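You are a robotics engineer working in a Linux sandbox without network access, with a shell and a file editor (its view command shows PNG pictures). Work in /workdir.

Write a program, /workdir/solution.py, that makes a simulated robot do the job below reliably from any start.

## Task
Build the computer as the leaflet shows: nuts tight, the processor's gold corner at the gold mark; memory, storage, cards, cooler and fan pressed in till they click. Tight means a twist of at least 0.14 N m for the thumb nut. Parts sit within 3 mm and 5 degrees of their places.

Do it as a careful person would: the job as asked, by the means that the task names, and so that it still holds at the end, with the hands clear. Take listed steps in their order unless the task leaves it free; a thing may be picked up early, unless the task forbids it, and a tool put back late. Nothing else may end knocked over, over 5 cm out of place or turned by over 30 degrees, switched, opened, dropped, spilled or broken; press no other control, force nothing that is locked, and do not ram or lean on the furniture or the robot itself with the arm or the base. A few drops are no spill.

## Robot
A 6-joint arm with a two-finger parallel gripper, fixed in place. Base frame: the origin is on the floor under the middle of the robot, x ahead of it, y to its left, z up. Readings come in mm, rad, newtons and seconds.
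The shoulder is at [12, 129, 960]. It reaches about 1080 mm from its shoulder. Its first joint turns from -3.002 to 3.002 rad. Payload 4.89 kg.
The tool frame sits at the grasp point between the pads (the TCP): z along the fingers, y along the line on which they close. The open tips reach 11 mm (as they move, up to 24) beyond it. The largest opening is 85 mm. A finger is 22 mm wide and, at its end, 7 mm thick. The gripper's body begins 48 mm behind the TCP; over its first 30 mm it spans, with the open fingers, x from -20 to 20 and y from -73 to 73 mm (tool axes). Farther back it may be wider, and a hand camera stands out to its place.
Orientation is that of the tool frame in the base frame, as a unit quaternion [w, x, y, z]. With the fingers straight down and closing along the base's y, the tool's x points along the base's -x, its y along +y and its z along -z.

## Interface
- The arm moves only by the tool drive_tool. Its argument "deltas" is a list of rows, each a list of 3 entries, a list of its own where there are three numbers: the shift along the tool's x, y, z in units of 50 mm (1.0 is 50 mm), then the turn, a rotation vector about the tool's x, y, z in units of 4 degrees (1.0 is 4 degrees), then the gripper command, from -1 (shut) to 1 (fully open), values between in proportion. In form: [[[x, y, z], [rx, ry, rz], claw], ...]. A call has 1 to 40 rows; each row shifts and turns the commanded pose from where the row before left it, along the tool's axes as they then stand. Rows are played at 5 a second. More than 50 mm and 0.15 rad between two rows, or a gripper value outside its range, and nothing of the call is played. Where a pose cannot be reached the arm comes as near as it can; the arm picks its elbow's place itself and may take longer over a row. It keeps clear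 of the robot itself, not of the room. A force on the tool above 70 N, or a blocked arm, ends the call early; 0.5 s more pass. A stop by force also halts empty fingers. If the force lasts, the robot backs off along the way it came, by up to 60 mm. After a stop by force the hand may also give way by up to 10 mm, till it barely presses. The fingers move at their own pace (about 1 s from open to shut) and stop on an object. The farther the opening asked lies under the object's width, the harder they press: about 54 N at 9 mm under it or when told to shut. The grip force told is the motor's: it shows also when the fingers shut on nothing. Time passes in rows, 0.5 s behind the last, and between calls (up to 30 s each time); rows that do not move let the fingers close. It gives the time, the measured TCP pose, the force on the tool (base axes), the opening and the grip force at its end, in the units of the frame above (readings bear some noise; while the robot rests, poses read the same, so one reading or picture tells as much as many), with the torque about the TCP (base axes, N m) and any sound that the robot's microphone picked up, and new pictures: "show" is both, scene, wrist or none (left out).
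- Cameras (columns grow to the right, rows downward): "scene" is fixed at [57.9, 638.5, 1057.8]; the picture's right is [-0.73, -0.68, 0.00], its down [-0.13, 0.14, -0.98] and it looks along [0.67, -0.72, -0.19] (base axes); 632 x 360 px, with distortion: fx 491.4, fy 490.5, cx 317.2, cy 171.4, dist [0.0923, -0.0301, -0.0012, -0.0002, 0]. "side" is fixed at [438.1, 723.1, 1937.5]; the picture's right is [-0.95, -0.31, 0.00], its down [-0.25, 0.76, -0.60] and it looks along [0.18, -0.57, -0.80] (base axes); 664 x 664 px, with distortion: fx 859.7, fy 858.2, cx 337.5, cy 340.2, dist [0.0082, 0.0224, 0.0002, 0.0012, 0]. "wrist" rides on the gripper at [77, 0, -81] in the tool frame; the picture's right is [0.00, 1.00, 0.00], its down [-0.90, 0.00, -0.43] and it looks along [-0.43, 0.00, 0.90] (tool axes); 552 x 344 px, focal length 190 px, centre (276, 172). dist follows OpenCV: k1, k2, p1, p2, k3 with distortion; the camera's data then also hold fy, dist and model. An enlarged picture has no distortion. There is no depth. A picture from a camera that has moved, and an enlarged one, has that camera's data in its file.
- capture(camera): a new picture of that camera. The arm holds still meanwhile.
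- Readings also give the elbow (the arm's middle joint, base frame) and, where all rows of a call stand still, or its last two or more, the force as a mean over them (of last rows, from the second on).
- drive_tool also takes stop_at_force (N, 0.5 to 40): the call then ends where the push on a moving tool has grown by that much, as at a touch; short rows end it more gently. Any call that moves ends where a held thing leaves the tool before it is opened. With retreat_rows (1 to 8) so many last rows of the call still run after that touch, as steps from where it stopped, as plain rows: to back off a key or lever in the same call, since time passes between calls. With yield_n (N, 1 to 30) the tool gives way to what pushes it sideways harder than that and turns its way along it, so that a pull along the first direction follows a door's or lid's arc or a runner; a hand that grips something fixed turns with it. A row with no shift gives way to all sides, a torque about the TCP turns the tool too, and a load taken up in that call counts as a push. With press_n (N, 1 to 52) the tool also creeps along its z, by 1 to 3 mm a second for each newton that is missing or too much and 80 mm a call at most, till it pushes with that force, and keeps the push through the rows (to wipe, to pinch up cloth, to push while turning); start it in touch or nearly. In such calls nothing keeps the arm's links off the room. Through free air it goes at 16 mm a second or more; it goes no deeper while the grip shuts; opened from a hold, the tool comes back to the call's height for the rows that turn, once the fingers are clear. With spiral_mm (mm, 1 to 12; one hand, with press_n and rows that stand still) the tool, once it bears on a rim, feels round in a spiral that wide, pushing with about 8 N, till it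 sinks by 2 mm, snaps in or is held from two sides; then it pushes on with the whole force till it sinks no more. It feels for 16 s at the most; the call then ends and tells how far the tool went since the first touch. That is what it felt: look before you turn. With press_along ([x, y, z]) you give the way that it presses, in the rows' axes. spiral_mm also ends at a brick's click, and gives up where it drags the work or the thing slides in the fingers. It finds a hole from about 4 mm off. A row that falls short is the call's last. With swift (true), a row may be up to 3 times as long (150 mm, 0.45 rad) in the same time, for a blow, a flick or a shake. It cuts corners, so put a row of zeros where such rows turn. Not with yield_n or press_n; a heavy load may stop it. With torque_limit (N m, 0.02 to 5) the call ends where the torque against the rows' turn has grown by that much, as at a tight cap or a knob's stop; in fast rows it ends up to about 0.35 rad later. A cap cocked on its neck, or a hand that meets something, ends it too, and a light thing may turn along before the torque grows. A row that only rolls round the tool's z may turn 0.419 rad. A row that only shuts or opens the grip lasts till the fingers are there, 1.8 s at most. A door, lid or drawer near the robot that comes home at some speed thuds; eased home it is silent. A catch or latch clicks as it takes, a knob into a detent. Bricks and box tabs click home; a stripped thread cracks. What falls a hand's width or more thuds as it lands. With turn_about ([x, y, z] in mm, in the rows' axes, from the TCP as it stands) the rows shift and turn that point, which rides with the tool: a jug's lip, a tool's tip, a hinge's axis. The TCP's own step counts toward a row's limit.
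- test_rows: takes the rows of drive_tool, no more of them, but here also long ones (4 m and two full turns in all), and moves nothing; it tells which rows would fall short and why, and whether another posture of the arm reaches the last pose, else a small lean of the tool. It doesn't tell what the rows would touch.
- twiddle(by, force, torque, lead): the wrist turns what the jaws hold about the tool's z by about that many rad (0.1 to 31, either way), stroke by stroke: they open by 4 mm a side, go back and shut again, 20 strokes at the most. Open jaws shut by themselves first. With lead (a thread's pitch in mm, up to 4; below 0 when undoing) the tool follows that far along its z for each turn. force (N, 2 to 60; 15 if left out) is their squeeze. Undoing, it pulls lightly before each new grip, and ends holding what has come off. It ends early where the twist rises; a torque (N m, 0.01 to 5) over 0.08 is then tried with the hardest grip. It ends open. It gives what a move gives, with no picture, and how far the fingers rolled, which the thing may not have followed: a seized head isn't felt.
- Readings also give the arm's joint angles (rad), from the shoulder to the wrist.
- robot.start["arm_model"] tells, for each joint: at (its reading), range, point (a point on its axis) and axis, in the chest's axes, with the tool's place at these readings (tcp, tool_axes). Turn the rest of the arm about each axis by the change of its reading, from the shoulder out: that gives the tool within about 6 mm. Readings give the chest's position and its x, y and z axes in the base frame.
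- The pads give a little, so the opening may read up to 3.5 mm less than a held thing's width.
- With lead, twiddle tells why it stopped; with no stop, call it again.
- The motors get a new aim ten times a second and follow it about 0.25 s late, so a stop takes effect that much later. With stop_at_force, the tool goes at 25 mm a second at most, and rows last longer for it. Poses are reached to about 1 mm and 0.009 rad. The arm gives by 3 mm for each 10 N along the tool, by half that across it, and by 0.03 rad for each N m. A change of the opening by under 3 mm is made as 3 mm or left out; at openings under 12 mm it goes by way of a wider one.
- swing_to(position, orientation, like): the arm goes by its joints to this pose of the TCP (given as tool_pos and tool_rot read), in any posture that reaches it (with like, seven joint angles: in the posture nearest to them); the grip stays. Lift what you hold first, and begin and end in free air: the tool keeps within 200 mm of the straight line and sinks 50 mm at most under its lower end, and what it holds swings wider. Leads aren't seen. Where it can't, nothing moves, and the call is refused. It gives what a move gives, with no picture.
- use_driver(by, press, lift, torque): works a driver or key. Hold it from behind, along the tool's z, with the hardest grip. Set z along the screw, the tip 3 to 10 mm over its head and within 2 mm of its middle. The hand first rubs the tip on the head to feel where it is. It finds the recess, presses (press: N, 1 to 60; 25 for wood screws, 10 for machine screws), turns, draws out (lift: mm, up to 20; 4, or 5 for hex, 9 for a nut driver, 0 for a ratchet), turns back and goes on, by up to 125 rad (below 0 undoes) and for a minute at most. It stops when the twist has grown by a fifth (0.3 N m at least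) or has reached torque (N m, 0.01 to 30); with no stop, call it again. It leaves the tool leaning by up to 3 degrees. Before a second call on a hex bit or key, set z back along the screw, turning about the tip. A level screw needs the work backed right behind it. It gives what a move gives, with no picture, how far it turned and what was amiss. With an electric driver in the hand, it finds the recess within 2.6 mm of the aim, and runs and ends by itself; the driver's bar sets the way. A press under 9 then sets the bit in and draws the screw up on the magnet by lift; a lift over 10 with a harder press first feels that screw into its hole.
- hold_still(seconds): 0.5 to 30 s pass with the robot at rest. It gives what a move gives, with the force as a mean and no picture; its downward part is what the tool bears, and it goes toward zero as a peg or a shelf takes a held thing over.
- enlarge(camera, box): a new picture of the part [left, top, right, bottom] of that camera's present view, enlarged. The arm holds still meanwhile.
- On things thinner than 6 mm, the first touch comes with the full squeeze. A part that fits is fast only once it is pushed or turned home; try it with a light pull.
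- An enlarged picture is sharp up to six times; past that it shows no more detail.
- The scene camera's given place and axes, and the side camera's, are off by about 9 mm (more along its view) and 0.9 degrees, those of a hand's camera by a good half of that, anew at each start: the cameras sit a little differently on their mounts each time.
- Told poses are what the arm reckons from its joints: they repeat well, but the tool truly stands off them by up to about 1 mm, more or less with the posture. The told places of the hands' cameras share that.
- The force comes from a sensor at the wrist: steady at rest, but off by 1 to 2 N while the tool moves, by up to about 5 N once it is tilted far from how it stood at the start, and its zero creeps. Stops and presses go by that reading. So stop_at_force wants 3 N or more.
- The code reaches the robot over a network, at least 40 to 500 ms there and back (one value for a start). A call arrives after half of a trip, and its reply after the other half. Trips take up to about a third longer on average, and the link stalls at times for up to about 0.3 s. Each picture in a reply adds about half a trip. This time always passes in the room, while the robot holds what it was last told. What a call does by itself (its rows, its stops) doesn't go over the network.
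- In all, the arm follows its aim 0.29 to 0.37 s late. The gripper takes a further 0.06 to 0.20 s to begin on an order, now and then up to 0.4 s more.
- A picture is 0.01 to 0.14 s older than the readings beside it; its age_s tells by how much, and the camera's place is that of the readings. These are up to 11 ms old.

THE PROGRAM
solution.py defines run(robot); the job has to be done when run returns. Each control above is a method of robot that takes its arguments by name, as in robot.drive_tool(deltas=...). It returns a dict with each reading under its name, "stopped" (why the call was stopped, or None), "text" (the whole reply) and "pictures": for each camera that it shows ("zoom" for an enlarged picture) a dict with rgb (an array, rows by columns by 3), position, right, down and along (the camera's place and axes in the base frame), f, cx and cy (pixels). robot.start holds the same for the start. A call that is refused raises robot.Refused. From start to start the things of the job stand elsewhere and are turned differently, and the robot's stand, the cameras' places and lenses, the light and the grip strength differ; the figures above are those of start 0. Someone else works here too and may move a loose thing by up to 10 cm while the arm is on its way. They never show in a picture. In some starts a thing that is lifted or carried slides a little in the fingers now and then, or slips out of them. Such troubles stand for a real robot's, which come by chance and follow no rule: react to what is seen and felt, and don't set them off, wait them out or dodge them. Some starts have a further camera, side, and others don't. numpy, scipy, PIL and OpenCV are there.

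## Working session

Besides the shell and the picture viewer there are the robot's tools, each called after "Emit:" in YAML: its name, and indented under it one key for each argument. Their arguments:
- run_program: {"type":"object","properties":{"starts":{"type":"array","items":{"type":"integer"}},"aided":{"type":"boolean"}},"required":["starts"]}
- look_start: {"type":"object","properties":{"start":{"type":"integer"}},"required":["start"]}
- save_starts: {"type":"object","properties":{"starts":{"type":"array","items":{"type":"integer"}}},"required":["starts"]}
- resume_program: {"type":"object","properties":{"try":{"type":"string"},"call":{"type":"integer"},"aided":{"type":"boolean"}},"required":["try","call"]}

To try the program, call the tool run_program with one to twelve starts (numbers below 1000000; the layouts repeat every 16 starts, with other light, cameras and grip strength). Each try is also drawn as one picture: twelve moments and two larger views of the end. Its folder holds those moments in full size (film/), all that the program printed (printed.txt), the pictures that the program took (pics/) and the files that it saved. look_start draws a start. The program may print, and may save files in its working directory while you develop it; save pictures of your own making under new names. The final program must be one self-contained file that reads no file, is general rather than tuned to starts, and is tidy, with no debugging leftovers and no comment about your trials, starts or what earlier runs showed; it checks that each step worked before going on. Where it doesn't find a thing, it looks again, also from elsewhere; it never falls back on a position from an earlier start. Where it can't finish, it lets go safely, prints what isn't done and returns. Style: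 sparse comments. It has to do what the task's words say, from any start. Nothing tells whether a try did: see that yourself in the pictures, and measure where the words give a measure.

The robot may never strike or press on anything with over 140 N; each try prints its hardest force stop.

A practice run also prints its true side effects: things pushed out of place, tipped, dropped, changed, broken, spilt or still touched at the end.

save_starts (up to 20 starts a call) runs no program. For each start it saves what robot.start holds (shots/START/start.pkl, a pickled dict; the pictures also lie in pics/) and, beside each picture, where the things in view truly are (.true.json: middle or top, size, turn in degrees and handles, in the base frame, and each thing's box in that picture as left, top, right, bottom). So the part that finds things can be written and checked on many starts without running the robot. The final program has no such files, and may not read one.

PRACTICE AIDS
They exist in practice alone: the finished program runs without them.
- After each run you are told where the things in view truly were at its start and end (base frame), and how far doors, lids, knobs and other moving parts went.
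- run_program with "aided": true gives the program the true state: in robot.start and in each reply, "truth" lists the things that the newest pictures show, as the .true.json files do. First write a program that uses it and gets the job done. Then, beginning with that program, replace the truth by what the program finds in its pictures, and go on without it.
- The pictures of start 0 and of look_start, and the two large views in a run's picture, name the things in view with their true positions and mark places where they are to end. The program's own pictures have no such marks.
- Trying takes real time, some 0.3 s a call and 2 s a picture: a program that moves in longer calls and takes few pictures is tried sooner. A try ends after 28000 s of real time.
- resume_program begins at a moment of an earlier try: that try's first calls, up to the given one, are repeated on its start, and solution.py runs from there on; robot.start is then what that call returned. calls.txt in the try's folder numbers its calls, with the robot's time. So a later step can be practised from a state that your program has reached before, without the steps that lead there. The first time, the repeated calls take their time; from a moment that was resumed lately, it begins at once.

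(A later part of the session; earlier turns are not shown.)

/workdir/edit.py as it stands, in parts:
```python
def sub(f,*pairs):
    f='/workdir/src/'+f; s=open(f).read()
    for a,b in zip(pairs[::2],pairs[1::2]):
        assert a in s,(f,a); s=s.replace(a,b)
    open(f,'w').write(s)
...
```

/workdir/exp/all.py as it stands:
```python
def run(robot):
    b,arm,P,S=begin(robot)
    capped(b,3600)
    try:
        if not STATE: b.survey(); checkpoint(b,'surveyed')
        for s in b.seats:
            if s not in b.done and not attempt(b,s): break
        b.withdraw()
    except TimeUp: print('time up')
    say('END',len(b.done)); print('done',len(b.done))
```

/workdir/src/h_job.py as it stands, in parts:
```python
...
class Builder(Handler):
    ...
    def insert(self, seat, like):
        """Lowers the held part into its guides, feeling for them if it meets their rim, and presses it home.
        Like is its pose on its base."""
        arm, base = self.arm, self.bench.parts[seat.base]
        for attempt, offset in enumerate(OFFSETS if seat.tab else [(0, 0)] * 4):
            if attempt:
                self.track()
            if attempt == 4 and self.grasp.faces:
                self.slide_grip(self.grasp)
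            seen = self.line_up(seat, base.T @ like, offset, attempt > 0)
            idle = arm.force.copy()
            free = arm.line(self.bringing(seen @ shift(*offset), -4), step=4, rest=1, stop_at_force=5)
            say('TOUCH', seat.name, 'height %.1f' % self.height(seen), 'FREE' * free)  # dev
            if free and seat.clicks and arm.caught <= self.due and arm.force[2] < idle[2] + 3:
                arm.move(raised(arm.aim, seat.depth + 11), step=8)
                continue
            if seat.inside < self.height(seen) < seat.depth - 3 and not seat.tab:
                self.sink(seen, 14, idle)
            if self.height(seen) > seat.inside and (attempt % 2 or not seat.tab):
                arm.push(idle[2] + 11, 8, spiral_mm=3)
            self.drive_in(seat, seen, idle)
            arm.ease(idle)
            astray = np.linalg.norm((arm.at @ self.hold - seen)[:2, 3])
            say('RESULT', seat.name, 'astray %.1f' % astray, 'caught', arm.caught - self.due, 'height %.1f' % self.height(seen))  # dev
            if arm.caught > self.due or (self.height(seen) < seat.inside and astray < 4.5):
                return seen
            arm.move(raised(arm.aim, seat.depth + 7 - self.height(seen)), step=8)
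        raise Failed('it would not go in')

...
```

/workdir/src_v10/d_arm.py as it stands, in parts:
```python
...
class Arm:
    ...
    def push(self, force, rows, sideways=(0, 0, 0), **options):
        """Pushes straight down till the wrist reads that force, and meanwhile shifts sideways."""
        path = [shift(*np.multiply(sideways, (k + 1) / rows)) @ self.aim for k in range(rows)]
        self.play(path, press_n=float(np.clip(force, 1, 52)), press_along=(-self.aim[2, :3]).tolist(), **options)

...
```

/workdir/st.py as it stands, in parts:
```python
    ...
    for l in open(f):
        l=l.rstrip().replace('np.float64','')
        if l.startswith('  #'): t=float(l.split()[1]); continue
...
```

```bash
cd /workdir; for s in 260 262 269; do echo == $s; grep -n -B7 -A4 "70 N\|above 70\|force on the tool was\|exceed" runs/031_start$s/log.txt | grep -v "view\|route\|register\|base" | sed -E 's/ e \[[^]]*\] \[[^]]*\]//; s/np.float64//g' | cut -c1-420 | head -24; done; grep -h "spiral" runs/031_start*/log.txt | wc -l
```

```text
== 260
271-held spacer 3 [ 1.  -0.6  0.2 -0.5 -1.7  0.2] [  2.   -0.7  -0.9  -0.8 -38.    0.2] sup 0.89 0.96 gain 0.00 [84, 20] 
272-  #86 195.2 n4 at [ 964.  -104.4  810.7] F [-1.7 -1.5  0.6] M [ 0.25 -0.24  0.04] w 12.8 g 54 {'stop_at_force': 5} 
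273-  #87 196.6 n2 at [ 964.  -104.5  810.7] F [-1.6 -1.3  0.6] M [ 0.18 -0.22  0.  ] w 12.8 g 54  
274-  #88 198.3 n11 at [ 963.2 -104.4  803.1] F [-1.  -0.8  0.9] M [ 0.14 -0.2   0.03] w 12.8 g 55 {'stop_at_force': 5} stopped in row 5: touch
275-TOUCH spacer 3 height 25.6
276:  #89 202.4 n8 at [ 965.  -103.7  776.7] F [-1.5 -0.8  4.3] M [ 0.16 -0.09  0.01] w 12.8 g 55 {'press_n': 11.55, 'spiral_mm': 3} the tool went since the first touch: [1.8, 0.6, -26.6] | stopped in row 8: the force on the tool passed its limit at 70 N (the readings are from after the stop); the commanded pose is now the measured one
277-  #90 203.8 n2 at [ 964.5 -103.7  776.8] F [-1.2 -0.8  1.6] M [ 0.14 -0.18  0.  ] w 12.8 g 55 {'press_n': 1.55} 
278-RESULT spacer 3 astray 1.6 caught 0 height -0.7
279-  #91 205.3 n2 at [ 964.5 -103.8  776.7] F [-1.2 -0.8  0.7] M [ 0.17 -0.19  0.02] w 17.6 g 0  
280-  #92 206.7 n2 at [ 954.7 -101.9  815.6] F [-1.  -1.2  0.9] M [ 0.2  -0.13  0.03] w 17.6 g 0  
== 262
551-held spacer 4 [-0.5  0.6  0.1  0.2  0.8 -0. ] [ 1.   1.  -1.7 -1.8 19.6  0.4] sup 0.80 0.91 gain 0.50 [83, 30] SLID
552-  #202 517.5 n4 at [1012.4   45.1  807.2] F [ 0.2  0.5 -0.1] M [-0.03  0.02 -0.05] w 13.0 g 60 {'stop_at_force': 5} 
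553-  #203 518.8 n2 at [1012.3   45.2  807.2] F [0.3 0.4 0.1] M [-0.01  0.01 -0.04] w 13.0 g 59  
554-  #204 520.4 n11 at [1012.    45.4  801.3] F [ 0.   0.4 -0.9] M [ 0.01  0.   -0.03] w 13.0 g 60 {'stop_at_force': 5} stopped in row 4: touch
555-TOUCH spacer 4 height 26.2
556:  #205 523.2 n8 at [1011.7   45.8  777.3] F [-0.1  0.5  0.8] M [ 0.1   0.01 -0.02] w 13.0 g 60 {'press_n': 11.06, 'spiral_mm': 3} stopped in row 8: the force on the tool passed its limit at 70 N (the readings are from after the stop); the commanded pose is now the measured one
557-RESULT spacer 4 astray 0.9 caught 0 height 2.2
558:  #206 524.1 n2 at [1011.8   45.8  775.9] F [-20.2   0.   30.8] M [ 0.02  0.02 -0.04] w 22.0 g 1  stopped in row 1: the force on the tool passed its limit at 70 N (the readings are from after the stop); the commanded pose is now the measured one
559-  #207 526.0 n2 at [1001.5   48.1  814.3] F [0.2 0.6 0.2] M [-0.04  0.05 -0.05] w 17.6 g 0  
561-follow tray [ 0.41 -0.17  0.    0.   -0.    0.  ] sup 0.89 0.91 211
== 269
308-held mainboard [-0.8  1.   0.5 -2.3  7.4  1.2] [-0.8  0.9  0.6 -1.9  7.   1.1] sup 0.91 0.91 gain 0.00 [1732, 2068] 
309-  #109 197.3 n4 at [875.   -6.8 816.3] F [-0.2  0.2 -2.8] M [ 0.22  0.   -0.02] w 24.0 g 51 {'stop_at_force': 5} 
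310-  #110 198.3 n2 at [875.   -6.8 816.4] F [-0.1  0.2 -2.8] M [ 0.25  0.05 -0.02] w 24.0 g 51  
311-  #111 199.6 n7 at [875.2  -6.7 812.5] F [ 0.  -0.8 -2.8] M [ 0.23  0.   -0.09] w 24.0 g 51 {'stop_at_force': 5} stopped in row 3: touch
312-TOUCH mainboard height 14.3
313:  #112 204.3 n8 at [875.6  -8.6 798.7] F [-1.4 -1.3  3.2] M [ 0.24  0.04 -0.14] w 24.0 g 50 {'press_n': 8.25, 'spiral_mm': 3} the tool went since the first touch: [0.2, -1.2, -0.8] | stopped in row 8: the force on the tool passed its limit at 70 N (the readings are from after the stop); the commanded pose is now the measured one
314-RESULT mainboard astray 2.4 caught 0 height 1.3
315-  #113 205.9 n2 at [875.9  -8.6 800.1] F [-0.1  0.4 -0. ] M [-0.02  0.03 -0.02] w 29.2 g 0  
316-  #114 207.0 n2 at [875.7  -7.9 839.9] F [-0.3  0.   0.9] M [ 0.02  0.01 -0.04] w 29.2 g 0  
80
```

```bash
cd /workdir; cat runs/031_start260/printed.txt; grep -l "limit at 70" runs/*/log.txt | wc -l; grep -h "limit at 70" runs/0[23]*/log.txt | sed -E "s/.*w [0-9.]+ g [0-9]+ //; s/stopped in.*//; s/[0-9.]+, 'spiral/ spiral/; s/the tool went.*//" | sort | uniq -c | sort -rn | head; grep -h -B1 "spiral" runs/031_start*/log.txt | grep TOUCH | awk '{print $2}' | sort | uniq -c; grep -h "^TOUCH" runs/031_start*/log.txt | awk '{print $2}' | sort | uniq -c; grep -h -A1 "TOUCH spacer" runs/031_start26[0-3]/log.txt | grep spiral | sed -E 's/ e \[[^]]*\] \[[^]]*\]//; s/ M \[[^]]*\]//' | cut -c1-260
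```

```text
done 19
8
      6 {'press_n':  spiral_mm': 3} 
      2  
      1 {'stop_at_force': 5} 
      1 {'press_n': 1.3} 
      1 {'press_n': 1.0} 
      3 cooler
      6 fan
      8 mainboard
      3 memory
     28 nut
      7 power
      9 processor
     12 spacer
      1 storage
     13 cooler
     12 drive
     13 fan
     13 graphics
     13 mainboard
     28 memory
     12 network
     48 nut
     12 power
     11 processor
     48 spacer
     12 storage
  #69 166.3 n8 at [ 778.9 -104.3  775.9] F [-0.9 -0.2  6. ] w 12.8 g 55 {'press_n': 10.66, 'spiral_mm': 3} the tool went since the first touch: [0.6, 1.7, -27.1] | stopped in row 8: it sank and bears again, or is held from two sides; the commanded pose is now 
  #89 202.4 n8 at [ 965.  -103.7  776.7] F [-1.5 -0.8  4.3] w 12.8 g 55 {'press_n': 11.55, 'spiral_mm': 3} the tool went since the first touch: [1.8, 0.6, -26.6] | stopped in row 8: the force on the tool passed its limit at 70 N (the readings are from after th
  #97 184.0 n8 at [816.8  -6.3 777.1] F [-0.7  2.6  5.5] w 12.7 g 51 {'press_n': 11.08, 'spiral_mm': 3} the tool went since the first touch: [0.8, 0.2, 0.0] | stopped in row 8: it sank and bears again, or is held from two sides; the commanded pose is now the m
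  #205 523.2 n8 at [1011.7   45.8  777.3] F [-0.1  0.5  0.8] w 13.0 g 60 {'press_n': 11.06, 'spiral_mm': 3} stopped in row 8: the force on the tool passed its limit at 70 N (the readings are from after the stop); the commanded pose is now the measured one
  #76 154.6 n8 at [ 816.6 -154.6  777.3] F [2.  0.5 4.5] w 12.9 g 59 {'press_n': 11.02, 'spiral_mm': 3} the tool went since the first touch: [1.6, 0.5, -0.1] | stopped in row 8: it sank and bears again, or is held from two sides; the commanded pose is now the 
  #96 185.8 n8 at [815.7  43.1 777.3] F [-1.1  0.3  5.2] w 12.9 g 59 {'press_n': 10.75, 'spiral_mm': 3} the tool went since the first touch: [-0.2, 0.9, -27.0] | stopped in row 8: it sank and bears again, or is held from two sides; the commanded pose is now th
```

```bash
cd /workdir; python3 - <<'E'
from edit import *
sub('h_job.py',"arm.push(idle[2] + 11, 8, spiral_mm=3)","arm.push(idle[2] + (9 if seat.depth > 13 and not seat.clicks else 11), 8, spiral_mm=3)")
E
./mk.sh exp/all.py
```

```text
(no output)
```

Emit:
run_program:
  starts: [266,267,270,271,272,274,276,278,279,280,284,285]

```text
start 266: the program ran to its end; ended at 1403 s after 780 calls; force stops 1, the hardest at 70 N; side effects: none; picture: runs/032_start266/film.png
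truly, at the start (base frame, mm): mainboard middle [760.0, 324.0, 756.0], turned 101.0 degrees; spacer middle [482.0, 328.0, 747.0], turned 73.0 degrees; spacer middle [549.0, -58.0, 747.0], turned 31.0 degrees; spacer middle [510.0, -350.0, 747.0], turned 158.0 degrees; spacer middle [564.0, 45.0, 747.0], turned 25.0 degrees; processor middle [552.0, 175.0, 754.0], turned -90.0 degrees; power supply middle [606.0, -382.0, 781.0], turned -3.0 degrees; drive middle [775.0, -405.0, 778.0], turned 0.0 degrees; thumb nut middle [547.0, -180.0, 747.0], turned -179.0 degrees; thumb nut middle [505.0, -60.0, 747.0], turned -81.0 degrees; thumb nut middle [556.0, -115.0, 747.0], turned -116.0 degrees; thumb nut middle [616.0, -262.0, 747.0], turned 152.0 degrees; storage module middle [518.0, -452.0, 747.0], turned 76.0 degrees; memory stick middle [689.0, -365.0, 761.0], turned 0.0 degrees; memory stick middle [729.0, -365.0, 761.0], turned 0.0 degrees; cooler middle [564.0, 369.0, 782.0], turned -166.0 degrees
truly, at the end (base frame, mm): mainboard middle [721.0, -5.0, 780.0], turned -90.0 degrees; spacer middle [815.0, 94.0, 757.0], turned 46.0 degrees; spacer middle [627.0, -105.0, 757.0], turned 17.0 degrees; spacer middle [815.0, -104.0, 757.0], turned -166.0 degrees; spacer middle [626.0, 94.0, 757.0], turned -60.0 degrees; processor middle [756.0, 15.0, 771.0], turned -89.0 degrees; power supply middle [721.0, -157.0, 791.0], turned 90.0 degrees; drive middle [721.0, -213.0, 785.0], turned 91.0 degrees; thumb nut middle [815.0, 94.0, 773.0], turned -16.0 degrees; thumb nut middle [627.0, 94.0, 773.0], turned 80.0 degrees; thumb nut middle [627.0, -104.0, 773.0], turned 29.0 degrees; thumb nut middle [815.0, -104.0, 773.0], turned -14.0 degrees; storage module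 middle [690.0, 20.0, 773.0], turned 90.0 degrees; memory stick middle [747.0, -55.0, 784.0], turned 90.0 degrees; memory stick middle [747.0, -80.0, 784.0], turned 90.0 degrees; cooler middle [756.0, 11.0, 827.0], turned -90.0 degrees
done 19

start 267: the program ran to its end; ended at 1675 s after 720 calls; force stops 0; side effects: none; picture: runs/032_start267/film.png
truly, at the start (base frame, mm): mainboard middle [846.0, 139.0, 756.0], turned -89.0 degrees; spacer middle [550.0, -95.0, 747.0], turned -166.0 degrees; spacer middle [503.0, -106.0, 747.0], turned -56.0 degrees; spacer middle [539.0, -458.0, 747.0], turned 163.0 degrees; spacer middle [496.0, -412.0, 747.0], turned 101.0 degrees; processor middle [552.0, 25.0, 754.0], turned -90.0 degrees; power supply middle [615.0, -476.0, 781.0], turned -1.0 degrees; drive middle [775.0, -555.0, 778.0], turned 0.0 degrees; thumb nut middle [536.0, -179.0, 747.0], turned 106.0 degrees; thumb nut middle [564.0, -266.0, 747.0], turned -126.0 degrees; thumb nut middle [503.0, -271.0, 747.0], turned 147.0 degrees; thumb nut middle [578.0, -369.0, 747.0], turned 98.0 degrees; storage module middle [534.0, -622.0, 747.0], turned 52.0 degrees; memory stick middle [689.0, -515.0, 761.0], turned 0.0 degrees; memory stick middle [729.0, -515.0, 761.0], turned 0.0 degrees; cooler middle [659.0, 185.0, 782.0], turned 156.0 degrees
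truly, at the end (base frame, mm): mainboard middle [723.0, -155.0, 780.0], turned -90.0 degrees; spacer middle [628.0, -56.0, 757.0], turned -152.0 degrees; spacer middle [628.0, -253.0, 757.0], turned -30.0 degrees; spacer middle [816.0, -253.0, 757.0], turned 160.0 degrees; spacer middle [816.0, -57.0, 757.0], turned 122.0 degrees; processor middle [758.0, -135.0, 771.0], turned -90.0 degrees; power supply middle [722.0, -307.0, 791.0], turned 90.0 degrees; drive middle [722.0, -363.0, 785.0], turned 90.0 degrees; thumb nut middle [628.0, -56.0, 773.0], turned -93.0 degrees; thumb nut middle [628.0, -254.0, 773.0], turned 24.0 degrees; thumb nut middle [816.0, -56.0, 773.0], turned -47.0 degrees; thumb nut middle [816.0, -254.0, 773.0], turned -124.0 degrees; storage module middle [692.0, -130.0, 773.0], turned 90.0 degrees; memory stick middle [749.0, -205.0, 784.0], turned 90.0 degrees; memory stick middle [749.0, -230.0, 784.0], turned 90.0 degrees; cooler middle [758.0, -138.0, 827.0], turned -90.0 degrees
done 19

start 270: the program ran to its end; ended at 1181 s after 594 calls; force stops 0; side effects: none; picture: runs/032_start270/film.png
truly, at the start (base frame, mm): mainboard middle [938.0, 255.0, 756.0], turned -16.0 degrees; spacer middle [636.0, 58.0, 747.0], turned 129.0 degrees; spacer middle [634.0, 15.0, 747.0], turned -14.0 degrees; spacer middle [628.0, -88.0, 747.0], turned -77.0 degrees; spacer middle [784.0, 90.0, 747.0], turned -87.0 degrees; processor middle [652.0, 125.0, 754.0], turned -90.0 degrees; power supply middle [705.0, -428.0, 781.0], turned 3.0 degrees; drive middle [875.0, -455.0, 778.0], turned 0.0 degrees; thumb nut middle [652.0, -53.0, 747.0], turned -175.0 degrees; thumb nut middle [635.0, -217.0, 747.0],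 turned -27.0 degrees; thumb nut middle [680.0, -247.0, 747.0], turned 71.0 degrees; thumb nut middle [636.0, -285.0, 747.0], turned -81.0 degrees; storage module middle [620.0, -397.0, 747.0], turned -161.0 degrees; memory stick middle [789.0, -415.0, 761.0], turned 0.0 degrees; memory stick middle [829.0, -415.0, 761.0], turned 0.0 degrees; cooler middle [722.0, 346.0, 793.0], turned -93.0 degrees
truly, at the end (base frame, mm): mainboard middle [820.0, -54.0, 780.0], turned -90.0 degrees; spacer middle [725.0, 44.0, 757.0], turned 135.0 degrees; spacer middle [913.0, 45.0, 757.0], turned -14.0 degrees; spacer middle [725.0, -153.0, 757.0], turned -118.0 degrees; spacer middle [914.0, -152.0, 757.0], turned -40.0 degrees; processor middle [855.0, -34.0, 771.0], turned -90.0 degrees; power supply middle [821.0, -207.0, 791.0], turned 90.0 degrees; drive middle [820.0, -262.0, 785.0], turned 90.0 degrees; thumb nut middle [725.0, 44.0, 773.0], turned -24.0 degrees; thumb nut middle [914.0, -153.0, 773.0], turned 119.0 degrees; thumb nut middle [726.0, -154.0, 773.0], turned -144.0 degrees; thumb nut middle [913.0, 45.0, 773.0], turned 74.0 degrees; storage module middle [789.0, -29.0, 773.0], turned 90.0 degrees; memory stick middle [846.0, -104.0, 784.0], turned 90.0 degrees; memory stick middle [847.0, -129.0, 784.0], turned 91.0 degrees; cooler middle [855.0, -37.0, 827.0], turned -89.0 degrees
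done 19

start 271: the program ran to its end; ended at 1482 s after 658 calls; force stops 0; side effects: none; picture: runs/032_start271/film.png
truly, at the start (base frame, mm): mainboard middle [833.0, 211.0, 756.0], turned -86.0 degrees; spacer middle [618.0, 60.0, 747.0], turned -176.0 degrees; spacer middle [586.0, 168.0, 747.0], turned 136.0 degrees; spacer middle [632.0, 104.0, 747.0], turned -87.0 degrees; spacer middle [678.0, 39.0, 747.0], turned -164.0 degrees; processor middle [552.0, 75.0, 754.0], turned -90.0 degrees; power supply middle [605.0, -561.0, 781.0], turned 6.0 degrees; drive middle [775.0, -505.0, 778.0], turned 0.0 degrees; thumb nut middle [557.0, -87.0, 747.0], turned -124.0 degrees; thumb nut middle [548.0, -297.0, 747.0], turned -88.0 degrees; thumb nut middle [564.0, -346.0, 747.0], turned 39.0 degrees; thumb nut middle [518.0, -350.0, 747.0], turned -7.0 degrees; storage module middle [581.0, -419.0, 747.0], turned -136.0 degrees; memory stick middle [689.0, -465.0, 761.0], turned 0.0 degrees; memory stick middle [729.0, -465.0, 761.0], turned 0.0 degrees; cooler middle [520.0, 308.0, 782.0], turned -11.0 degrees
truly, at the end (base frame, mm): mainboard middle [722.0, -105.0, 780.0], turned -90.0 degrees; spacer middle [628.0, -6.0, 757.0], turned -171.0 degrees; spacer middle [816.0, -7.0, 757.0], turned 123.0 degrees; spacer middle [815.0, -204.0, 757.0], turned -110.0 degrees; spacer middle [627.0, -203.0, 757.0], turned -133.0 degrees; processor middle [757.0, -85.0, 771.0], turned -91.0 degrees; power supply middle [721.0, -257.0, 791.0], turned 90.0 degrees; drive middle [721.0, -313.0, 785.0], turned 90.0 degrees; thumb nut middle [628.0, -6.0, 773.0], turned 16.0 degrees; thumb nut middle [628.0, -204.0, 773.0], turned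 64.0 degrees; thumb nut middle [816.0, -204.0, 773.0], turned -163.0 degrees; thumb nut middle [816.0, -6.0, 773.0], turned 170.0 degrees; storage module middle [691.0, -80.0, 773.0], turned -91.0 degrees; memory stick middle [748.0, -155.0, 784.0], turned 90.0 degrees; memory stick middle [748.0, -180.0, 784.0], turned 89.0 degrees; cooler middle [757.0, -89.0, 827.0], turned -91.0 degrees
done 19

start 272: the program crashed; ended at 1133 s after 475 calls; force stops 0; side effects: none; picture: runs/032_start272/film.png
truly, at the start (base frame, mm): mainboard middle [851.0, 225.0, 756.0], turned -84.0 degrees; spacer middle [683.0, 170.0, 747.0], turned 102.0 degrees; spacer middle [683.0, 39.0, 747.0], turned -178.0 degrees; spacer middle [617.0, -120.0, 747.0], turned -132.0 degrees; spacer middle [641.0, -188.0, 747.0], turned 131.0 degrees; processor middle [652.0, 125.0, 754.0], turned -90.0 degrees; power supply middle [701.0, -425.0, 781.0], turned 13.0 degrees; drive middle [875.0, -455.0, 778.0], turned 0.0 degrees; thumb nut middle [665.0, -42.0, 747.0], turned -45.0 degrees; thumb nut middle [674.0, -130.0, 747.0], turned 15.0 degrees; thumb nut middle [657.0, -231.0, 747.0], turned -87.0 degrees; thumb nut middle [612.0, -261.0, 747.0], turned -29.0 degrees; storage module middle [609.0, -459.0, 747.0], turned -92.0 degrees; memory stick middle [789.0, -415.0, 761.0], turned 0.0 degrees; memory stick middle [829.0, -415.0, 761.0], turned 0.0 degrees; cooler middle [653.0, 321.0, 782.0], turned -112.0 degrees
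truly, at the end (base frame, mm): mainboard middle [821.0, -55.0, 780.0], turned -90.0 degrees; spacer middle [916.0, 44.0, 757.0], turned 65.0 degrees; spacer middle [727.0, 43.0, 757.0], turned -174.0 degrees; spacer middle [916.0, -154.0, 757.0], turned -123.0 degrees; spacer middle [728.0, -155.0, 757.0], turned 132.0 degrees; processor middle [856.0, -35.0, 771.0], turned -90.0 degrees; power supply middle [701.0, -425.0, 781.0], turned 13.0 degrees; drive middle [875.0, -455.0, 778.0], turned 0.0 degrees; thumb nut middle [727.0, 44.0, 773.0], turned 100.0 degrees; thumb nut middle [728.0, -154.0, 773.0], turned 148.0 degrees; thumb nut middle [916.0, -154.0, 773.0], turned 57.0 degrees; thumb nut middle [915.0, 44.0, 773.0], turned 130.0 degrees; storage module middle [790.0, -30.0, 773.0], turned -90.0 degrees; memory stick middle [847.0, -105.0, 784.0], turned 90.0 degrees; memory stick middle [847.0, -130.0, 784.0], turned 90.0 degrees; cooler middle [662.0, 346.0, 782.0], turned -166.0 degrees
FAILED cooler Failed('cooler: a place is out of reach')
Traceback (most recent call last):
  File "solution.py", line 2787, in run
    b.withdraw()
    ~~~~~~~~~~^^
  File "solution.py", line 2653, in withdraw
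    self.arm.line(lifted(self.arm.aim @ shift(z=-30), 120))
                  ~~~~~~^^^^^^^^^^^^^^^^^^^^^^^^^^^^^^^^^^
  File "solution.py", line 888, in lifted
    raise Failed('a place is out of reach')
<run_path>.Failed: a place is out of reach

start 274: the program ran to its end; ended at 1494 s after 673 calls; force stops 0; side effects: none; picture: runs/032_start274/film.png
truly, at the start (base frame, mm): mainboard middle [887.0, 130.0, 756.0], turned -91.0 degrees; spacer middle [728.0, -35.0, 747.0], turned 127.0 degrees; spacer middle [654.0, -155.0, 747.0], turned 111.0 degrees; spacer middle [780.0, -430.0, 747.0], turned -91.0 degrees; spacer middle [725.0, -87.0, 747.0], turned -125.0 degrees; processor middle [702.0, 25.0, 754.0], turned -90.0 degrees; power supply middle [767.0, -541.0, 781.0], turned 22.0 degrees; drive middle [925.0, -555.0, 778.0], turned 0.0 degrees; thumb nut middle [730.0, -367.0, 747.0], turned -3.0 degrees; thumb nut middle [709.0, -171.0, 747.0], turned 168.0 degrees; thumb nut middle [704.0, -295.0, 747.0], turned 114.0 degrees; thumb nut middle [730.0, -430.0, 747.0], turned -87.0 degrees; storage module middle [670.0, -594.0, 747.0], turned -51.0 degrees; memory stick middle [839.0, -515.0, 761.0], turned 0.0 degrees; memory stick middle [879.0, -515.0, 761.0], turned 0.0 degrees; cooler middle [687.0, 196.0, 782.0], turned 99.0 degrees
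truly, at the end (base frame, mm): mainboard middle [872.0, -154.0, 780.0], turned -90.0 degrees; spacer middle [776.0, -57.0, 757.0], turned 137.0 degrees; spacer middle [777.0, -255.0, 757.0], turned 114.0 degrees; spacer middle [966.0, -254.0, 757.0], turned -41.0 degrees; spacer middle [965.0, -56.0, 757.0], turned -107.0 degrees; processor middle [906.0, -134.0, 771.0], turned -90.0 degrees; power supply middle [872.0, -308.0, 791.0], turned 91.0 degrees; drive middle [871.0, -363.0, 785.0], turned 90.0 degrees; thumb nut middle [965.0, -254.0, 773.0], turned 78.0 degrees; thumb nut middle [777.0, -56.0, 773.0], turned -46.0 degrees; thumb nut middle [777.0, -254.0, 773.0], turned -115.0 degrees; thumb nut middle [965.0, -56.0, 773.0], turned 28.0 degrees; storage module middle [840.0, -129.0, 773.0], turned -90.0 degrees; memory stick middle [898.0, -204.0, 784.0], turned 90.0 degrees; memory stick middle [898.0, -229.0, 784.0], turned 91.0 degrees; cooler middle [906.0, -138.0, 827.0], turned -90.0 degrees
done 19

start 276: the program ran to its end; ended at 1288 s after 635 calls; force stops 0; side effects: none; picture: runs/032_start276/film.png
truly, at the start (base frame, mm): mainboard middle [917.0, 259.0, 756.0], turned -93.0 degrees; spacer middle [668.0, 33.0, 747.0], turned -122.0 degrees; spacer middle [1018.0, 26.0, 747.0], turned -126.0 degrees; spacer middle [752.0, -268.0, 747.0], turned 91.0 degrees; spacer middle [707.0, 117.0, 747.0], turned 154.0 degrees; processor middle [702.0, 175.0, 754.0], turned -90.0 degrees; power supply middle [779.0, -369.0, 781.0], turned 3.0 degrees; drive middle [925.0, -405.0, 778.0], turned 0.0 degrees; thumb nut middle [678.0, -20.0, 747.0], turned 154.0 degrees; thumb nut middle [725.0, -100.0, 747.0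], turned -153.0 degrees; thumb nut middle [708.0, -219.0, 747.0], turned 134.0 degrees; thumb nut middle [640.0, -188.0, 747.0], turned 179.0 degrees; storage module middle [697.0, -374.0, 747.0], turned -74.0 degrees; memory stick middle [839.0, -365.0, 761.0], turned 0.0 degrees; memory stick middle [879.0, -365.0, 761.0], turned 0.0 degrees; cooler middle [702.0, 377.0, 782.0], turned -57.0 degrees
truly, at the end (base frame, mm): mainboard middle [872.0, -5.0, 780.0], turned -90.0 degrees; spacer middle [965.0, 94.0, 757.0], turned -122.0 degrees; spacer middle [966.0, -104.0, 757.0], turned -135.0 degrees; spacer middle [778.0, -104.0, 757.0], turned 158.0 degrees; spacer middle [777.0, 94.0, 757.0], turned 149.0 degrees; processor middle [907.0, 15.0, 771.0], turned -90.0 degrees; power supply middle [872.0, -158.0, 791.0], turned 90.0 degrees; drive middle [872.0, -213.0, 785.0], turned 90.0 degrees; thumb nut middle [778.0, 94.0, 773.0], turned -71.0 degrees; thumb nut middle [778.0, -104.0, 773.0], turned -7.0 degrees; thumb nut middle [966.0, -104.0, 773.0], turned -92.0 degrees; thumb nut middle [966.0, 94.0, 773.0], turned -46.0 degrees; storage module middle [841.0, 20.0, 773.0], turned -90.0 degrees; memory stick middle [898.0, -55.0, 784.0], turned 90.0 degrees; memory stick middle [898.0, -80.0, 784.0], turned 90.0 degrees; cooler middle [907.0, 11.0, 827.0], turned -90.0 degrees
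done 19

start 278: the program ran to its end; ended at 1738 s after 778 calls; force stops 0; side effects: none; picture: runs/032_start278/film.png
truly, at the start (base frame, mm): mainboard middle [937.0, 210.0, 756.0], turned -90.0 degrees; spacer middle [799.0, 191.0, 747.0], turned -5.0 degrees; spacer middle [698.0, 190.0, 747.0], turned 21.0 degrees; spacer middle [752.0, 65.0, 747.0], turned -132.0 degrees; spacer middle [785.0, -2.0, 747.0], turned 1.0 degrees; processor middle [752.0, 125.0, 754.0], turned -90.0 degrees; power supply middle [815.0, -406.0, 781.0], turned 11.0 degrees; drive middle [975.0, -455.0, 778.0], turned 0.0 degrees; thumb nut middle [743.0, -74.0, 747.0], turned 138.0 degrees; thumb nut middle [738.0, -138.0, 747.0], turned 52.0 degrees; thumb nut middle [779.0, -200.0, 747.0], turned -175.0 degrees; thumb nut middle [739.0, -217.0, 747.0], turned 162.0 degrees; storage module middle [723.0, -532.0, 747.0], turned 13.0 degrees; memory stick middle [889.0, -415.0, 761.0], turned 0.0 degrees; memory stick middle [929.0, -415.0, 761.0], turned 0.0 degrees; cooler middle [745.0, 275.0, 782.0], turned -177.0 degrees
truly, at the end (base frame, mm): mainboard middle [920.0, -55.0, 780.0], turned -90.0 degrees; spacer middle [1014.0, -153.0, 757.0], turned -93.0 degrees; spacer middle [1013.0, 45.0, 757.0], turned -10.0 degrees; spacer middle [826.0, -154.0, 757.0], turned -158.0 degrees; spacer middle [825.0, 43.0, 757.0], turned 2.0 degrees; processor middle [955.0, -35.0, 771.0], turned -90.0 degrees; power supply middle [922.0, -208.0, 791.0], turned 90.0 degrees; drive middle [922.0, -262.0, 785.0], turned 90.0 degrees; thumb nut middle [825.0, 44.0, 773.0], turned -69.0 degrees; thumb nut middle [1015.0, -153.0, 773.0], turned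 97.0 degrees; thumb nut middle [827.0, -154.0, 773.0], turned -29.0 degrees; thumb nut middle [1013.0, 45.0, 773.0], turned -121.0 degrees; storage module middle [889.0, -30.0, 773.0], turned 91.0 degrees; memory stick middle [946.0, -105.0, 784.0], turned 91.0 degrees; memory stick middle [947.0, -130.0, 784.0], turned 91.0 degrees; cooler middle [955.0, -38.0, 827.0], turned -90.0 degrees
done 19

start 279: the program ran to its end; ended at 1383 s after 624 calls; force stops 0; side effects: none; picture: runs/032_start279/film.png
truly, at the start (base frame, mm): mainboard middle [763.0, 260.0, 756.0], turned 163.0 degrees; spacer middle [564.0, 53.0, 747.0], turned 68.0 degrees; spacer middle [583.0, -56.0, 747.0], turned 33.0 degrees; spacer middle [504.0, 180.0, 747.0], turned -150.0 degrees; spacer middle [560.0, -289.0, 747.0], turned 36.0 degrees; processor middle [552.0, 125.0, 754.0], turned -90.0 degrees; power supply middle [580.0, -421.0, 781.0], turned -50.0 degrees; drive middle [775.0, -455.0, 778.0], turned 0.0 degrees; thumb nut middle [539.0, -51.0, 747.0], turned 113.0 degrees; thumb nut middle [568.0, -173.0, 747.0], turned 74.0 degrees; thumb nut middle [604.0, -311.0, 747.0], turned -118.0 degrees; thumb nut middle [510.0, -310.0, 747.0], turned 62.0 degrees; storage module middle [512.0, -127.0, 747.0], turned 71.0 degrees; memory stick middle [689.0, -415.0, 761.0], turned 0.0 degrees; memory stick middle [729.0, -415.0, 761.0], turned 0.0 degrees; cooler middle [537.0, 278.0, 782.0], turned 75.0 degrees
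truly, at the end (base frame, mm): mainboard middle [722.0, -55.0, 780.0], turned -90.0 degrees; spacer middle [628.0, 44.0, 757.0], turned 64.0 degrees; spacer middle [628.0, -153.0, 757.0], turned 20.0 degrees; spacer middle [816.0, 44.0, 757.0], turned -158.0 degrees; spacer middle [815.0, -153.0, 757.0], turned 43.0 degrees; processor middle [757.0, -35.0, 771.0], turned -90.0 degrees; power supply middle [723.0, -207.0, 791.0], turned 90.0 degrees; drive middle [722.0, -262.0, 785.0], turned 90.0 degrees; thumb nut middle [628.0, 44.0, 773.0], turned -96.0 degrees; thumb nut middle [628.0, -154.0, 773.0], turned -134.0 degrees; thumb nut middle [816.0, -153.0, 773.0], turned 56.0 degrees; thumb nut middle [816.0, 45.0, 773.0], turned -115.0 degrees; storage module middle [691.0, -30.0, 773.0], turned 90.0 degrees; memory stick middle [748.0, -105.0, 784.0], turned 91.0 degrees; memory stick middle [748.0, -130.0, 784.0], turned 91.0 degrees; cooler middle [757.0, -38.0, 827.0], turned -89.0 degrees
done 19

start 280: the program ran to its end; ended at 1422 s after 577 calls; force stops 0; side effects: none; picture: runs/032_start280/film.png
truly, at the start (base frame, mm): mainboard middle [824.0, 144.0, 756.0], turned 176.0 degrees; spacer middle [563.0, -167.0, 747.0], turned -69.0 degrees; spacer middle [542.0, -131.0, 747.0], turned 96.0 degrees; spacer middle [624.0, 138.0, 747.0], turned 40.0 degrees; spacer middle [553.0, -357.0, 747.0], turned -95.0 degrees; processor middle [552.0, 25.0, 754.0], turned -90.0 degrees; power supply middle [624.0, -494.0, 781.0], turned -169.0 degrees; drive middle [775.0, -555.0, 778.0], turned 0.0 degrees; thumb nut middle [530.0, -207.0, 747.0], turned 0.0 degrees; thumb nut middle [523.0, -264.0, 747.0], turned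 166.0 degrees; thumb nut middle [490.0, -323.0, 747.0], turned -108.0 degrees; thumb nut middle [527.0, -466.0, 747.0], turned 1.0 degrees; storage module middle [561.0, -633.0, 747.0], turned 149.0 degrees; memory stick middle [689.0, -515.0, 761.0], turned 0.0 degrees; memory stick middle [729.0, -515.0, 761.0], turned 0.0 degrees; cooler middle [545.0, 254.0, 782.0], turned 122.0 degrees
truly, at the end (base frame, mm): mainboard middle [721.0, -156.0, 780.0], turned -90.0 degrees; spacer middle [626.0, -254.0, 757.0], turned -61.0 degrees; spacer middle [627.0, -56.0, 757.0], turned 117.0 degrees; spacer middle [815.0, -55.0, 757.0], turned 23.0 degrees; spacer middle [815.0, -253.0, 757.0], turned -68.0 degrees; processor middle [756.0, -135.0, 771.0], turned -90.0 degrees; power supply middle [721.0, -307.0, 791.0], turned -90.0 degrees; drive middle [721.0, -363.0, 785.0], turned 90.0 degrees; thumb nut middle [627.0, -56.0, 773.0], turned 162.0 degrees; thumb nut middle [627.0, -254.0, 773.0], turned -53.0 degrees; thumb nut middle [815.0, -254.0, 773.0], turned 49.0 degrees; thumb nut middle [815.0, -56.0, 773.0], turned 179.0 degrees; storage module middle [690.0, -131.0, 773.0], turned 90.0 degrees; memory stick middle [747.0, -206.0, 784.0], turned 90.0 degrees; memory stick middle [747.0, -231.0, 784.0], turned 90.0 degrees; cooler middle [756.0, -139.0, 827.0], turned -89.0 degrees
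done 19

start 284: the program ran to its end; ended at 1152 s after 570 calls; force stops 0; side effects: none; picture: runs/032_start284/film.png
truly, at the start (base frame, mm): mainboard middle [738.0, -246.0, 756.0], turned 50.0 degrees; spacer middle [461.0, -166.0, 747.0], turned -10.0 degrees; spacer middle [369.0, -332.0, 747.0], turned 128.0 degrees; spacer middle [298.0, -600.0, 747.0], turned 167.0 degrees; spacer middle [267.0, -383.0, 747.0], turned 68.0 degrees; processor middle [514.0, -196.0, 754.0], turned -135.0 degrees; power supply middle [114.0, -607.0, 781.0], turned -42.0 degrees; drive middle [262.0, -764.0, 778.0], turned -45.0 degrees; thumb nut middle [299.0, -416.0, 747.0], turned 16.0 degrees; thumb nut middle [237.0, -502.0, 747.0], turned 113.0 degrees; thumb nut middle [229.0, -452.0, 747.0], turned -138.0 degrees; thumb nut middle [218.0, -548.0, 747.0], turned 9.0 degrees; storage module middle [208.0, -821.0, 747.0], turned 139.0 degrees; memory stick middle [229.0, -674.0, 761.0], turned -45.0 degrees; memory stick middle [257.0, -703.0, 761.0], turned -45.0 degrees; cooler middle [662.0, -44.0, 782.0], turned 154.0 degrees
truly, at the end (base frame, mm): mainboard middle [507.0, -443.0, 780.0], turned -135.0 degrees; spacer middle [643.0, -441.0, 757.0], turned -23.0 degrees; spacer middle [510.0, -307.0, 757.0], turned 137.0 degrees; spacer middle [502.0, -580.0, 757.0], turned -120.0 degrees; spacer middle [370.0, -446.0, 757.0], turned 68.0 degrees; processor middle [546.0, -453.0, 771.0], turned -135.0 degrees; power supply middle [399.0, -552.0, 791.0], turned 45.0 degrees; drive middle [360.0, -591.0, 785.0], turned 45.0 degrees; thumb nut middle [511.0, -307.0, 773.0], turned -171.0 degrees; thumb nut middle [503.0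, -580.0, 773.0], turned -82.0 degrees; thumb nut middle [370.0, -447.0, 773.0], turned 29.0 degrees; thumb nut middle [643.0, -440.0, 773.0], turned -126.0 degrees; storage module middle [503.0, -404.0, 773.0], turned 45.0 degrees; memory stick middle [490.0, -497.0, 784.0], turned 45.0 degrees; memory stick middle [473.0, -515.0, 784.0], turned 45.0 degrees; cooler middle [544.0, -456.0, 827.0], turned -135.0 degrees
done 19

start 285: the program ran to its end; ended at 951 s after 296 calls; force stops 0; side effects: none; picture: runs/032_start285/film.png
truly, at the start (base frame, mm): mainboard middle [924.0, 149.0, 756.0], turned -95.0 degrees; spacer middle [837.0, 338.0, 747.0], turned -152.0 degrees; spacer middle [661.0, 23.0, 747.0], turned 68.0 degrees; spacer middle [653.0, -390.0, 747.0], turned 37.0 degrees; spacer middle [721.0, 14.0, 747.0], turned -35.0 degrees; processor middle [702.0, 75.0, 754.0], turned -90.0 degrees; power supply middle [756.0, -489.0, 781.0], turned 3.0 degrees; drive middle [925.0, -505.0, 778.0], turned 0.0 degrees; thumb nut middle [706.0, -169.0, 747.0], turned 115.0 degrees; thumb nut middle [728.0, -364.0, 747.0], turned 85.0 degrees; thumb nut middle [705.0, -236.0, 747.0], turned -136.0 degrees; thumb nut middle [646.0, -305.0, 747.0], turned -98.0 degrees; storage module middle [685.0, -499.0, 747.0], turned -73.0 degrees; memory stick middle [839.0, -465.0, 761.0], turned 0.0 degrees; memory stick middle [879.0, -465.0, 761.0], turned 0.0 degrees; cooler middle [685.0, 314.0, 782.0], turned 171.0 degrees
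truly, at the end (base frame, mm): mainboard middle [927.0, 148.0, 756.0], turned -96.0 degrees; spacer middle [965.0, -6.0, 757.0], turned -169.0 degrees; spacer middle [966.0, -203.0, 757.0], turned 47.0 degrees; spacer middle [778.0, -203.0, 757.0], turned 57.0 degrees; spacer middle [778.0, -6.0, 757.0], turned -38.0 degrees; processor middle [702.0, 75.0, 754.0], turned -90.0 degrees; power supply middle [756.0, -489.0, 781.0], turned 3.0 degrees; drive middle [925.0, -505.0, 778.0], turned 0.0 degrees; thumb nut middle [706.0, -169.0, 747.0], turned 115.0 degrees; thumb nut middle [728.0, -364.0, 747.0], turned 85.0 degrees; thumb nut middle [705.0, -236.0, 747.0], turned -136.0 degrees; thumb nut middle [646.0, -305.0, 747.0], turned -98.0 degrees; storage module middle [685.0, -499.0, 747.0], turned -73.0 degrees; memory stick middle [839.0, -465.0, 761.0], turned 0.0 degrees; memory stick middle [879.0, -465.0, 761.0], turned 0.0 degrees; cooler middle [685.0, 314.0, 782.0], turned 171.0 degrees
FAILED mainboard Failed('mainboard: it was not found')
done 4
```

```bash
cd /workdir; awk '/START cooler/{f=1} f{print; n++} n>70{exit}' runs/032_start272/log.txt | grep -v "cand\|  view" | sed -E 's/ e \[[^]]*\] \[[^]]*\]//; s/ M \[[^]]*\]//' | cut -c1-200; tail -8 runs/032_start272/calls.txt
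```

```text
START cooler
PLAN cooler (([0, -24, 90], [-0.0, -0.4, -0.9], 'x'), 0, 0.0, '') 5.8 True
route 165 0 4.8
  #470 1127.5 n26 at [564.2 359.4 779.8] F [4.3 0.5 1.6] w 51.9 g 0  
  #471 1128.7 n2 at [566.9 360.4 780.7] F [ 4.  -0.1  1.1] w 51.9 g 0  
confirm cooler [ 1.01 -0.22  1.26 -0.    0.    0.  ] sup 0.83 q 0.64 370
  #473 1130.9 n6 at [584.5 353.2 775.1] F [3.3 0.3 1.1] w 51.9 g 0 {'stop_at_force': 5} 
confirm cooler [-0.98  0.38  0.35 -0.    0.   -0.  ] sup 0.58 q 0.46 374
   else cooler [-0.9   0.41  0.25 -0.01  0.   -0.  ] sup 0.60 q 0.48 380
   else cooler [-1.04  0.41  0.34 -0.    0.   -0.  ] sup 0.59 q 0.46 374
  #475 1132.9 n3 at [623.8 422.9 790.5] F [5.  0.  1.4] w 51.9 g 0  
route None None -99
route None None -99
MISHAP cooler Failed('found no free way') 
== checkpoint 475 mishap cooler cpu 143
MISHAP cooler Failed('a place is out of reach') 
== checkpoint 475 mishap cooler cpu 143
MISHAP cooler Failed('a place is out of reach') 
== checkpoint 475 mishap cooler cpu 144
MISHAP cooler Failed('a place is out of reach') 
== checkpoint 475 mishap cooler cpu 144
MISHAP cooler Failed('a place is out of reach') 
== checkpoint 475 mishap cooler cpu 144
MISHAP cooler Failed('a place is out of reach') 
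== checkpoint 475 mishap cooler cpu 144
FAILED cooler Failed('cooler: a place is out of reach')
== checkpoint 475 failed cpu 144
Traceback (most recent call last):
  File "solution.py", line 2744, in attempt
    b.complete(seat); return True
    ~~~~~~~~~~^^^^^^
  File "solution.py", line 2641, in complete
    raise Failed(f'{seat.name}: {reason}')
<run_path>.Failed: cooler: a place is out of reach

During handling of the above exception, another exception occurred:

Traceback (most recent call last):
  File "solution.py", line 2748, in attempt
    try: b.withdraw()
         ~~~~~~~~~~^^
  File "solution.py", line 2653, in withdraw
    self.arm.line(lifted(self.arm.aim @ shift(z=-30), 120))
                  ~~~~~~^^^^^^^^^^^^^^^^^^^^^^^^^^^^^^^^^^
  File "solution.py", line 888, in lifted
    raise Failed('a place is out of reach')
<run_path>.Failed: a place is out of reach

468 1120.7 s enlarge
469 1121.0 s enlarge
470 1127.5 s drive_tool
471 1128.7 s drive_tool
472 1128.8 s enlarge
473 1130.9 s drive_tool
474 1131.1 s enlarge
475 1132.9 s drive_tool
```

```bash
cd /workdir; grep -n "mainboard" runs/032_start285/log.txt | head -60 | cut -c1-170; grep -h "MISHAP" runs/032_start*/log.txt | cut -c1-100 | sort | uniq -c
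```

```text
54:    cand mainboard [924. 150. 740.] 1.05 0.84 0.93 6056 0.0
55:    cand mainboard [921. 164. 740.] 0.67 0.4 0.71 5801 0.34
56:    cand mainboard [935. 196. 740.] 0.62 0.33 0.74 5356 0.28
57:    cand mainboard [974. 134. 740.] 0.62 0.33 0.67 5282 0.0
58:    cand mainboard [941. 133. 740.] 0.55 0.36 0.49 5987 0.0
59:    cand mainboard [987. 197. 740.] 0.55 0.27 0.69 5189 0.22
60:    cand mainboard [973. 206. 740.] 0.53 0.29 0.56 4948 0.21
61:    cand mainboard [1002.  160.  740.] 0.51 0.3 0.5 4818 0.0
62:found mainboard None
202:    cand mainboard [924. 150. 740.] 1.03 0.85 0.93 6148 0.0
203:    cand mainboard [922. 170. 740.] 0.64 0.37 0.68 5785 0.31
204:    cand mainboard [974. 127. 740.] 0.6 0.39 0.58 5332 0.0
205:    cand mainboard [936. 197. 740.] 0.61 0.34 0.62 5398 0.27
206:    cand mainboard [943. 136. 740.] 0.55 0.33 0.47 5942 0.0
207:    cand mainboard [984. 198. 740.] 0.54 0.28 0.63 5121 0.22
208:    cand mainboard [959. 209. 740.] 0.58 0.32 0.6 4964 0.25
209:    cand mainboard [1001.  155.  740.] 0.51 0.29 0.48 4958 0.0
210:found mainboard None
211:    cand mainboard [929. 180. 749.] [-0.01  0.    1.  ] 1.06 0.84 0.93 6150 0.81 -4.4 behind 0.00
212:    cand mainboard [929. 180. 749.] [-0.01  0.    1.  ] 1.05 0.84 0.93 6151 0.81 -4.4 behind 0.00
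213:    cand mainboard [929. 180. 749.] [-0.01  0.    1.  ] 1.06 0.84 0.93 6150 0.81 -4.4 behind 0.00
214:    cand mainboard [929. 180. 749.] [-0.01  0.    1.  ] 1.04 0.84 0.93 6150 0.81 -4.4 behind 0.00
215:    cand mainboard [932. 187. 750.] [ 0.15 -0.03  0.99] 0.81 0.5 0.87 5818 0.47 -13.3 behind 0.00
216:    cand mainboard [937. 179. 740.] [0.07 0.01 1.  ] 0.89 0.62 0.99 6148 0.62 -14.3 behind 0.00
217:    cand mainboard [928. 154. 736.] [ 0.02 -0.05  1.  ] 0.63 0.46 0.54 5663 0.34 -18.5 behind 0.00
218:    cand mainboard [921. 123. 743.] [ 0.02 -0.02  1.  ] 0.67 0.45 0.58 5894 0.34 -8.2 behind 0.00
219:    cand mainboard [937. 143. 755.] [-0.22 -0.22  0.95] 0.69 0.43 0.69 5308 0.35 -45.6 behind 0.00
220:    cand mainboard [992. 174. 738.] [0.1  0.05 0.99] 0.71 0.4 0.74 5104 0.34 -23.9 behind 0.00
230:    cand mainboard [930. 181. 749.] [-0. -0.  1.] 1.02 0.9 0.89 7743 0.85 -5.3 behind 0.00
231:    cand mainboard [930. 181. 749.] [-0. -0.  1.] 1.02 0.9 0.89 7743 0.85 -5.3 behind 0.00
232:    cand mainboard [936. 181. 754.] [-0.02 -0.17  0.99] 0.82 0.54 0.86 7734 0.5 -14.3 behind 0.00
233:    cand mainboard [931. 170. 742.] [-0.25 -0.05  0.97] 0.53 0.32 0.52 7924 0.23 -46.7 behind 0.00
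234:    cand mainboard [926. 175. 744.] [-0.03 -0.12  0.99] 0.49 0.31 0.46 7830 0.21 -19.8 behind 0.00
235:    cand mainboard [933. 181. 746.] [ 0.06 -0.01  1.  ] 0.52 0.29 0.51 7772 0.21 -8.0 behind 0.00
236:    cand mainboard [931. 173. 736.] [-0.31 -0.04  0.95] 0.51 0.34 0.5 7807 0.24 -59.1 behind 0.00
237:    cand mainboard [917. 172. 744.] [-0.13  0.29  0.95] 0.51 0.33 0.51 7800 0.23 -53.5 behind 0.00
238:    cand mainboard [942. 183. 735.] [-0.36  0.02  0.93] 0.51 0.34 0.45 7820 0.23 -64.1 behind 0.00
314:    cand mainboard [924. 150. 740.] 1.04 0.86 0.89 5655 0.0
315:    cand mainboard [974. 132. 740.] 0.7 0.4 0.84 3942 0.0
316:    cand mainboard [921. 159. 740.] 0.66 0.4 0.66 5618 0.33
317:    cand mainboard [936. 133. 740.] 0.57 0.36 0.55 5251 0.0
318:    cand mainboard [996. 195. 740.] 0.61 0.29 0.79 3794 0.25
319:    cand mainboard [935. 196. 740.] 0.61 0.33 0.69 4868 0.28
320:    cand mainboard [992. 144. 740.] 0.58 0.37 0.5 3787 0.0
321:    cand mainboard [970. 209. 740.] 0.58 0.32 0.48 4299 0.22
322:found mainboard None
323:    cand mainboard [930. 181. 748.] [-0.01  0.    1.  ] 1.01 0.85 0.89 5663 0.8 -4.7 behind 0.00
324:    cand mainboard [930. 181. 748.] [-0.01  0.    1.  ] 1.04 0.85 0.89 5662 0.8 -4.5 behind 0.00
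325:    cand mainboard [930. 181. 748.] [-0.01  0.    1.  ] 1.01 0.85 0.89 5663 0.8 -4.7 behind 0.00
326:    cand mainboard [930. 181. 748.] [-0.01  0.    1.  ] 1.04 0.85 0.89 5662 0.8 -4.5 behind 0.00
327:    cand mainboard [937. 179. 739.] [0.08 0.01 1.  ] 0.86 0.6 0.95 5652 0.58 -16.0 behind 0.00
328:    cand mainboard [994. 165. 743.] [-0.15  0.27  0.95] 0.65 0.33 0.77 4073 0.29 -53.6 behind 0.00
329:    cand mainboard [932. 181. 745.] [0.02 0.01 1.  ] 0.84 0.6 0.92 5643 0.58 -6.6 behind 0.00
330:    cand mainboard [979. 172. 739.] [0.22 0.05 0.97] 0.68 0.42 0.73 4673 0.36 -32.6 behind 0.00
331:    cand mainboard [968. 173. 738.] [-0.   -0.28  0.96] 0.7 0.47 0.77 5039 0.41 -38.8 behind 0.00
332:    cand mainboard [968. 173. 738.] [-0.   -0.28  0.96] 0.7 0.47 0.77 5041 0.41 -38.8 behind 0.00
342:    cand mainboard [930. 180. 749.] [-0. -0.  1.] 1.03 0.91 0.89 7735 0.85 -5.6 behind 0.00
343:    cand mainboard [930. 180. 749.] [-0. -0.  1.] 1.0 0.91 0.89 7734 0.85 -5.6 behind 0.00
344:    cand mainboard [934. 181. 753.] [-0.01 -0.12  0.99] 0.82 0.57 0.89 7694 0.54 -9.4 behind 0.00
345:    cand mainboard [919. 172. 747.] [ 0.04 -0.07  1.  ] 0.51 0.31 0.49 7842 0.22 -10.9 behind 0.00
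      5 MISHAP cooler Failed('a place is out of reach') 
      1 MISHAP cooler Failed('found no free way') 
      1 MISHAP cooler Lost('it slipped from the fingers') 
      1 MISHAP fan Failed('it would not go in') 
      1 MISHAP graphics card Failed('it fell over') 
      6 MISHAP mainboard Failed('it was not found') 
      1 MISHAP mainboard Lost('it slipped from the fingers') 
      4 MISHAP spacer 1 Failed('it would not go in') 
      1 MISHAP spacer 2 Failed('it is not in its seat') 
      1 MISHAP spacer 2 Failed('it would not go in') 
```

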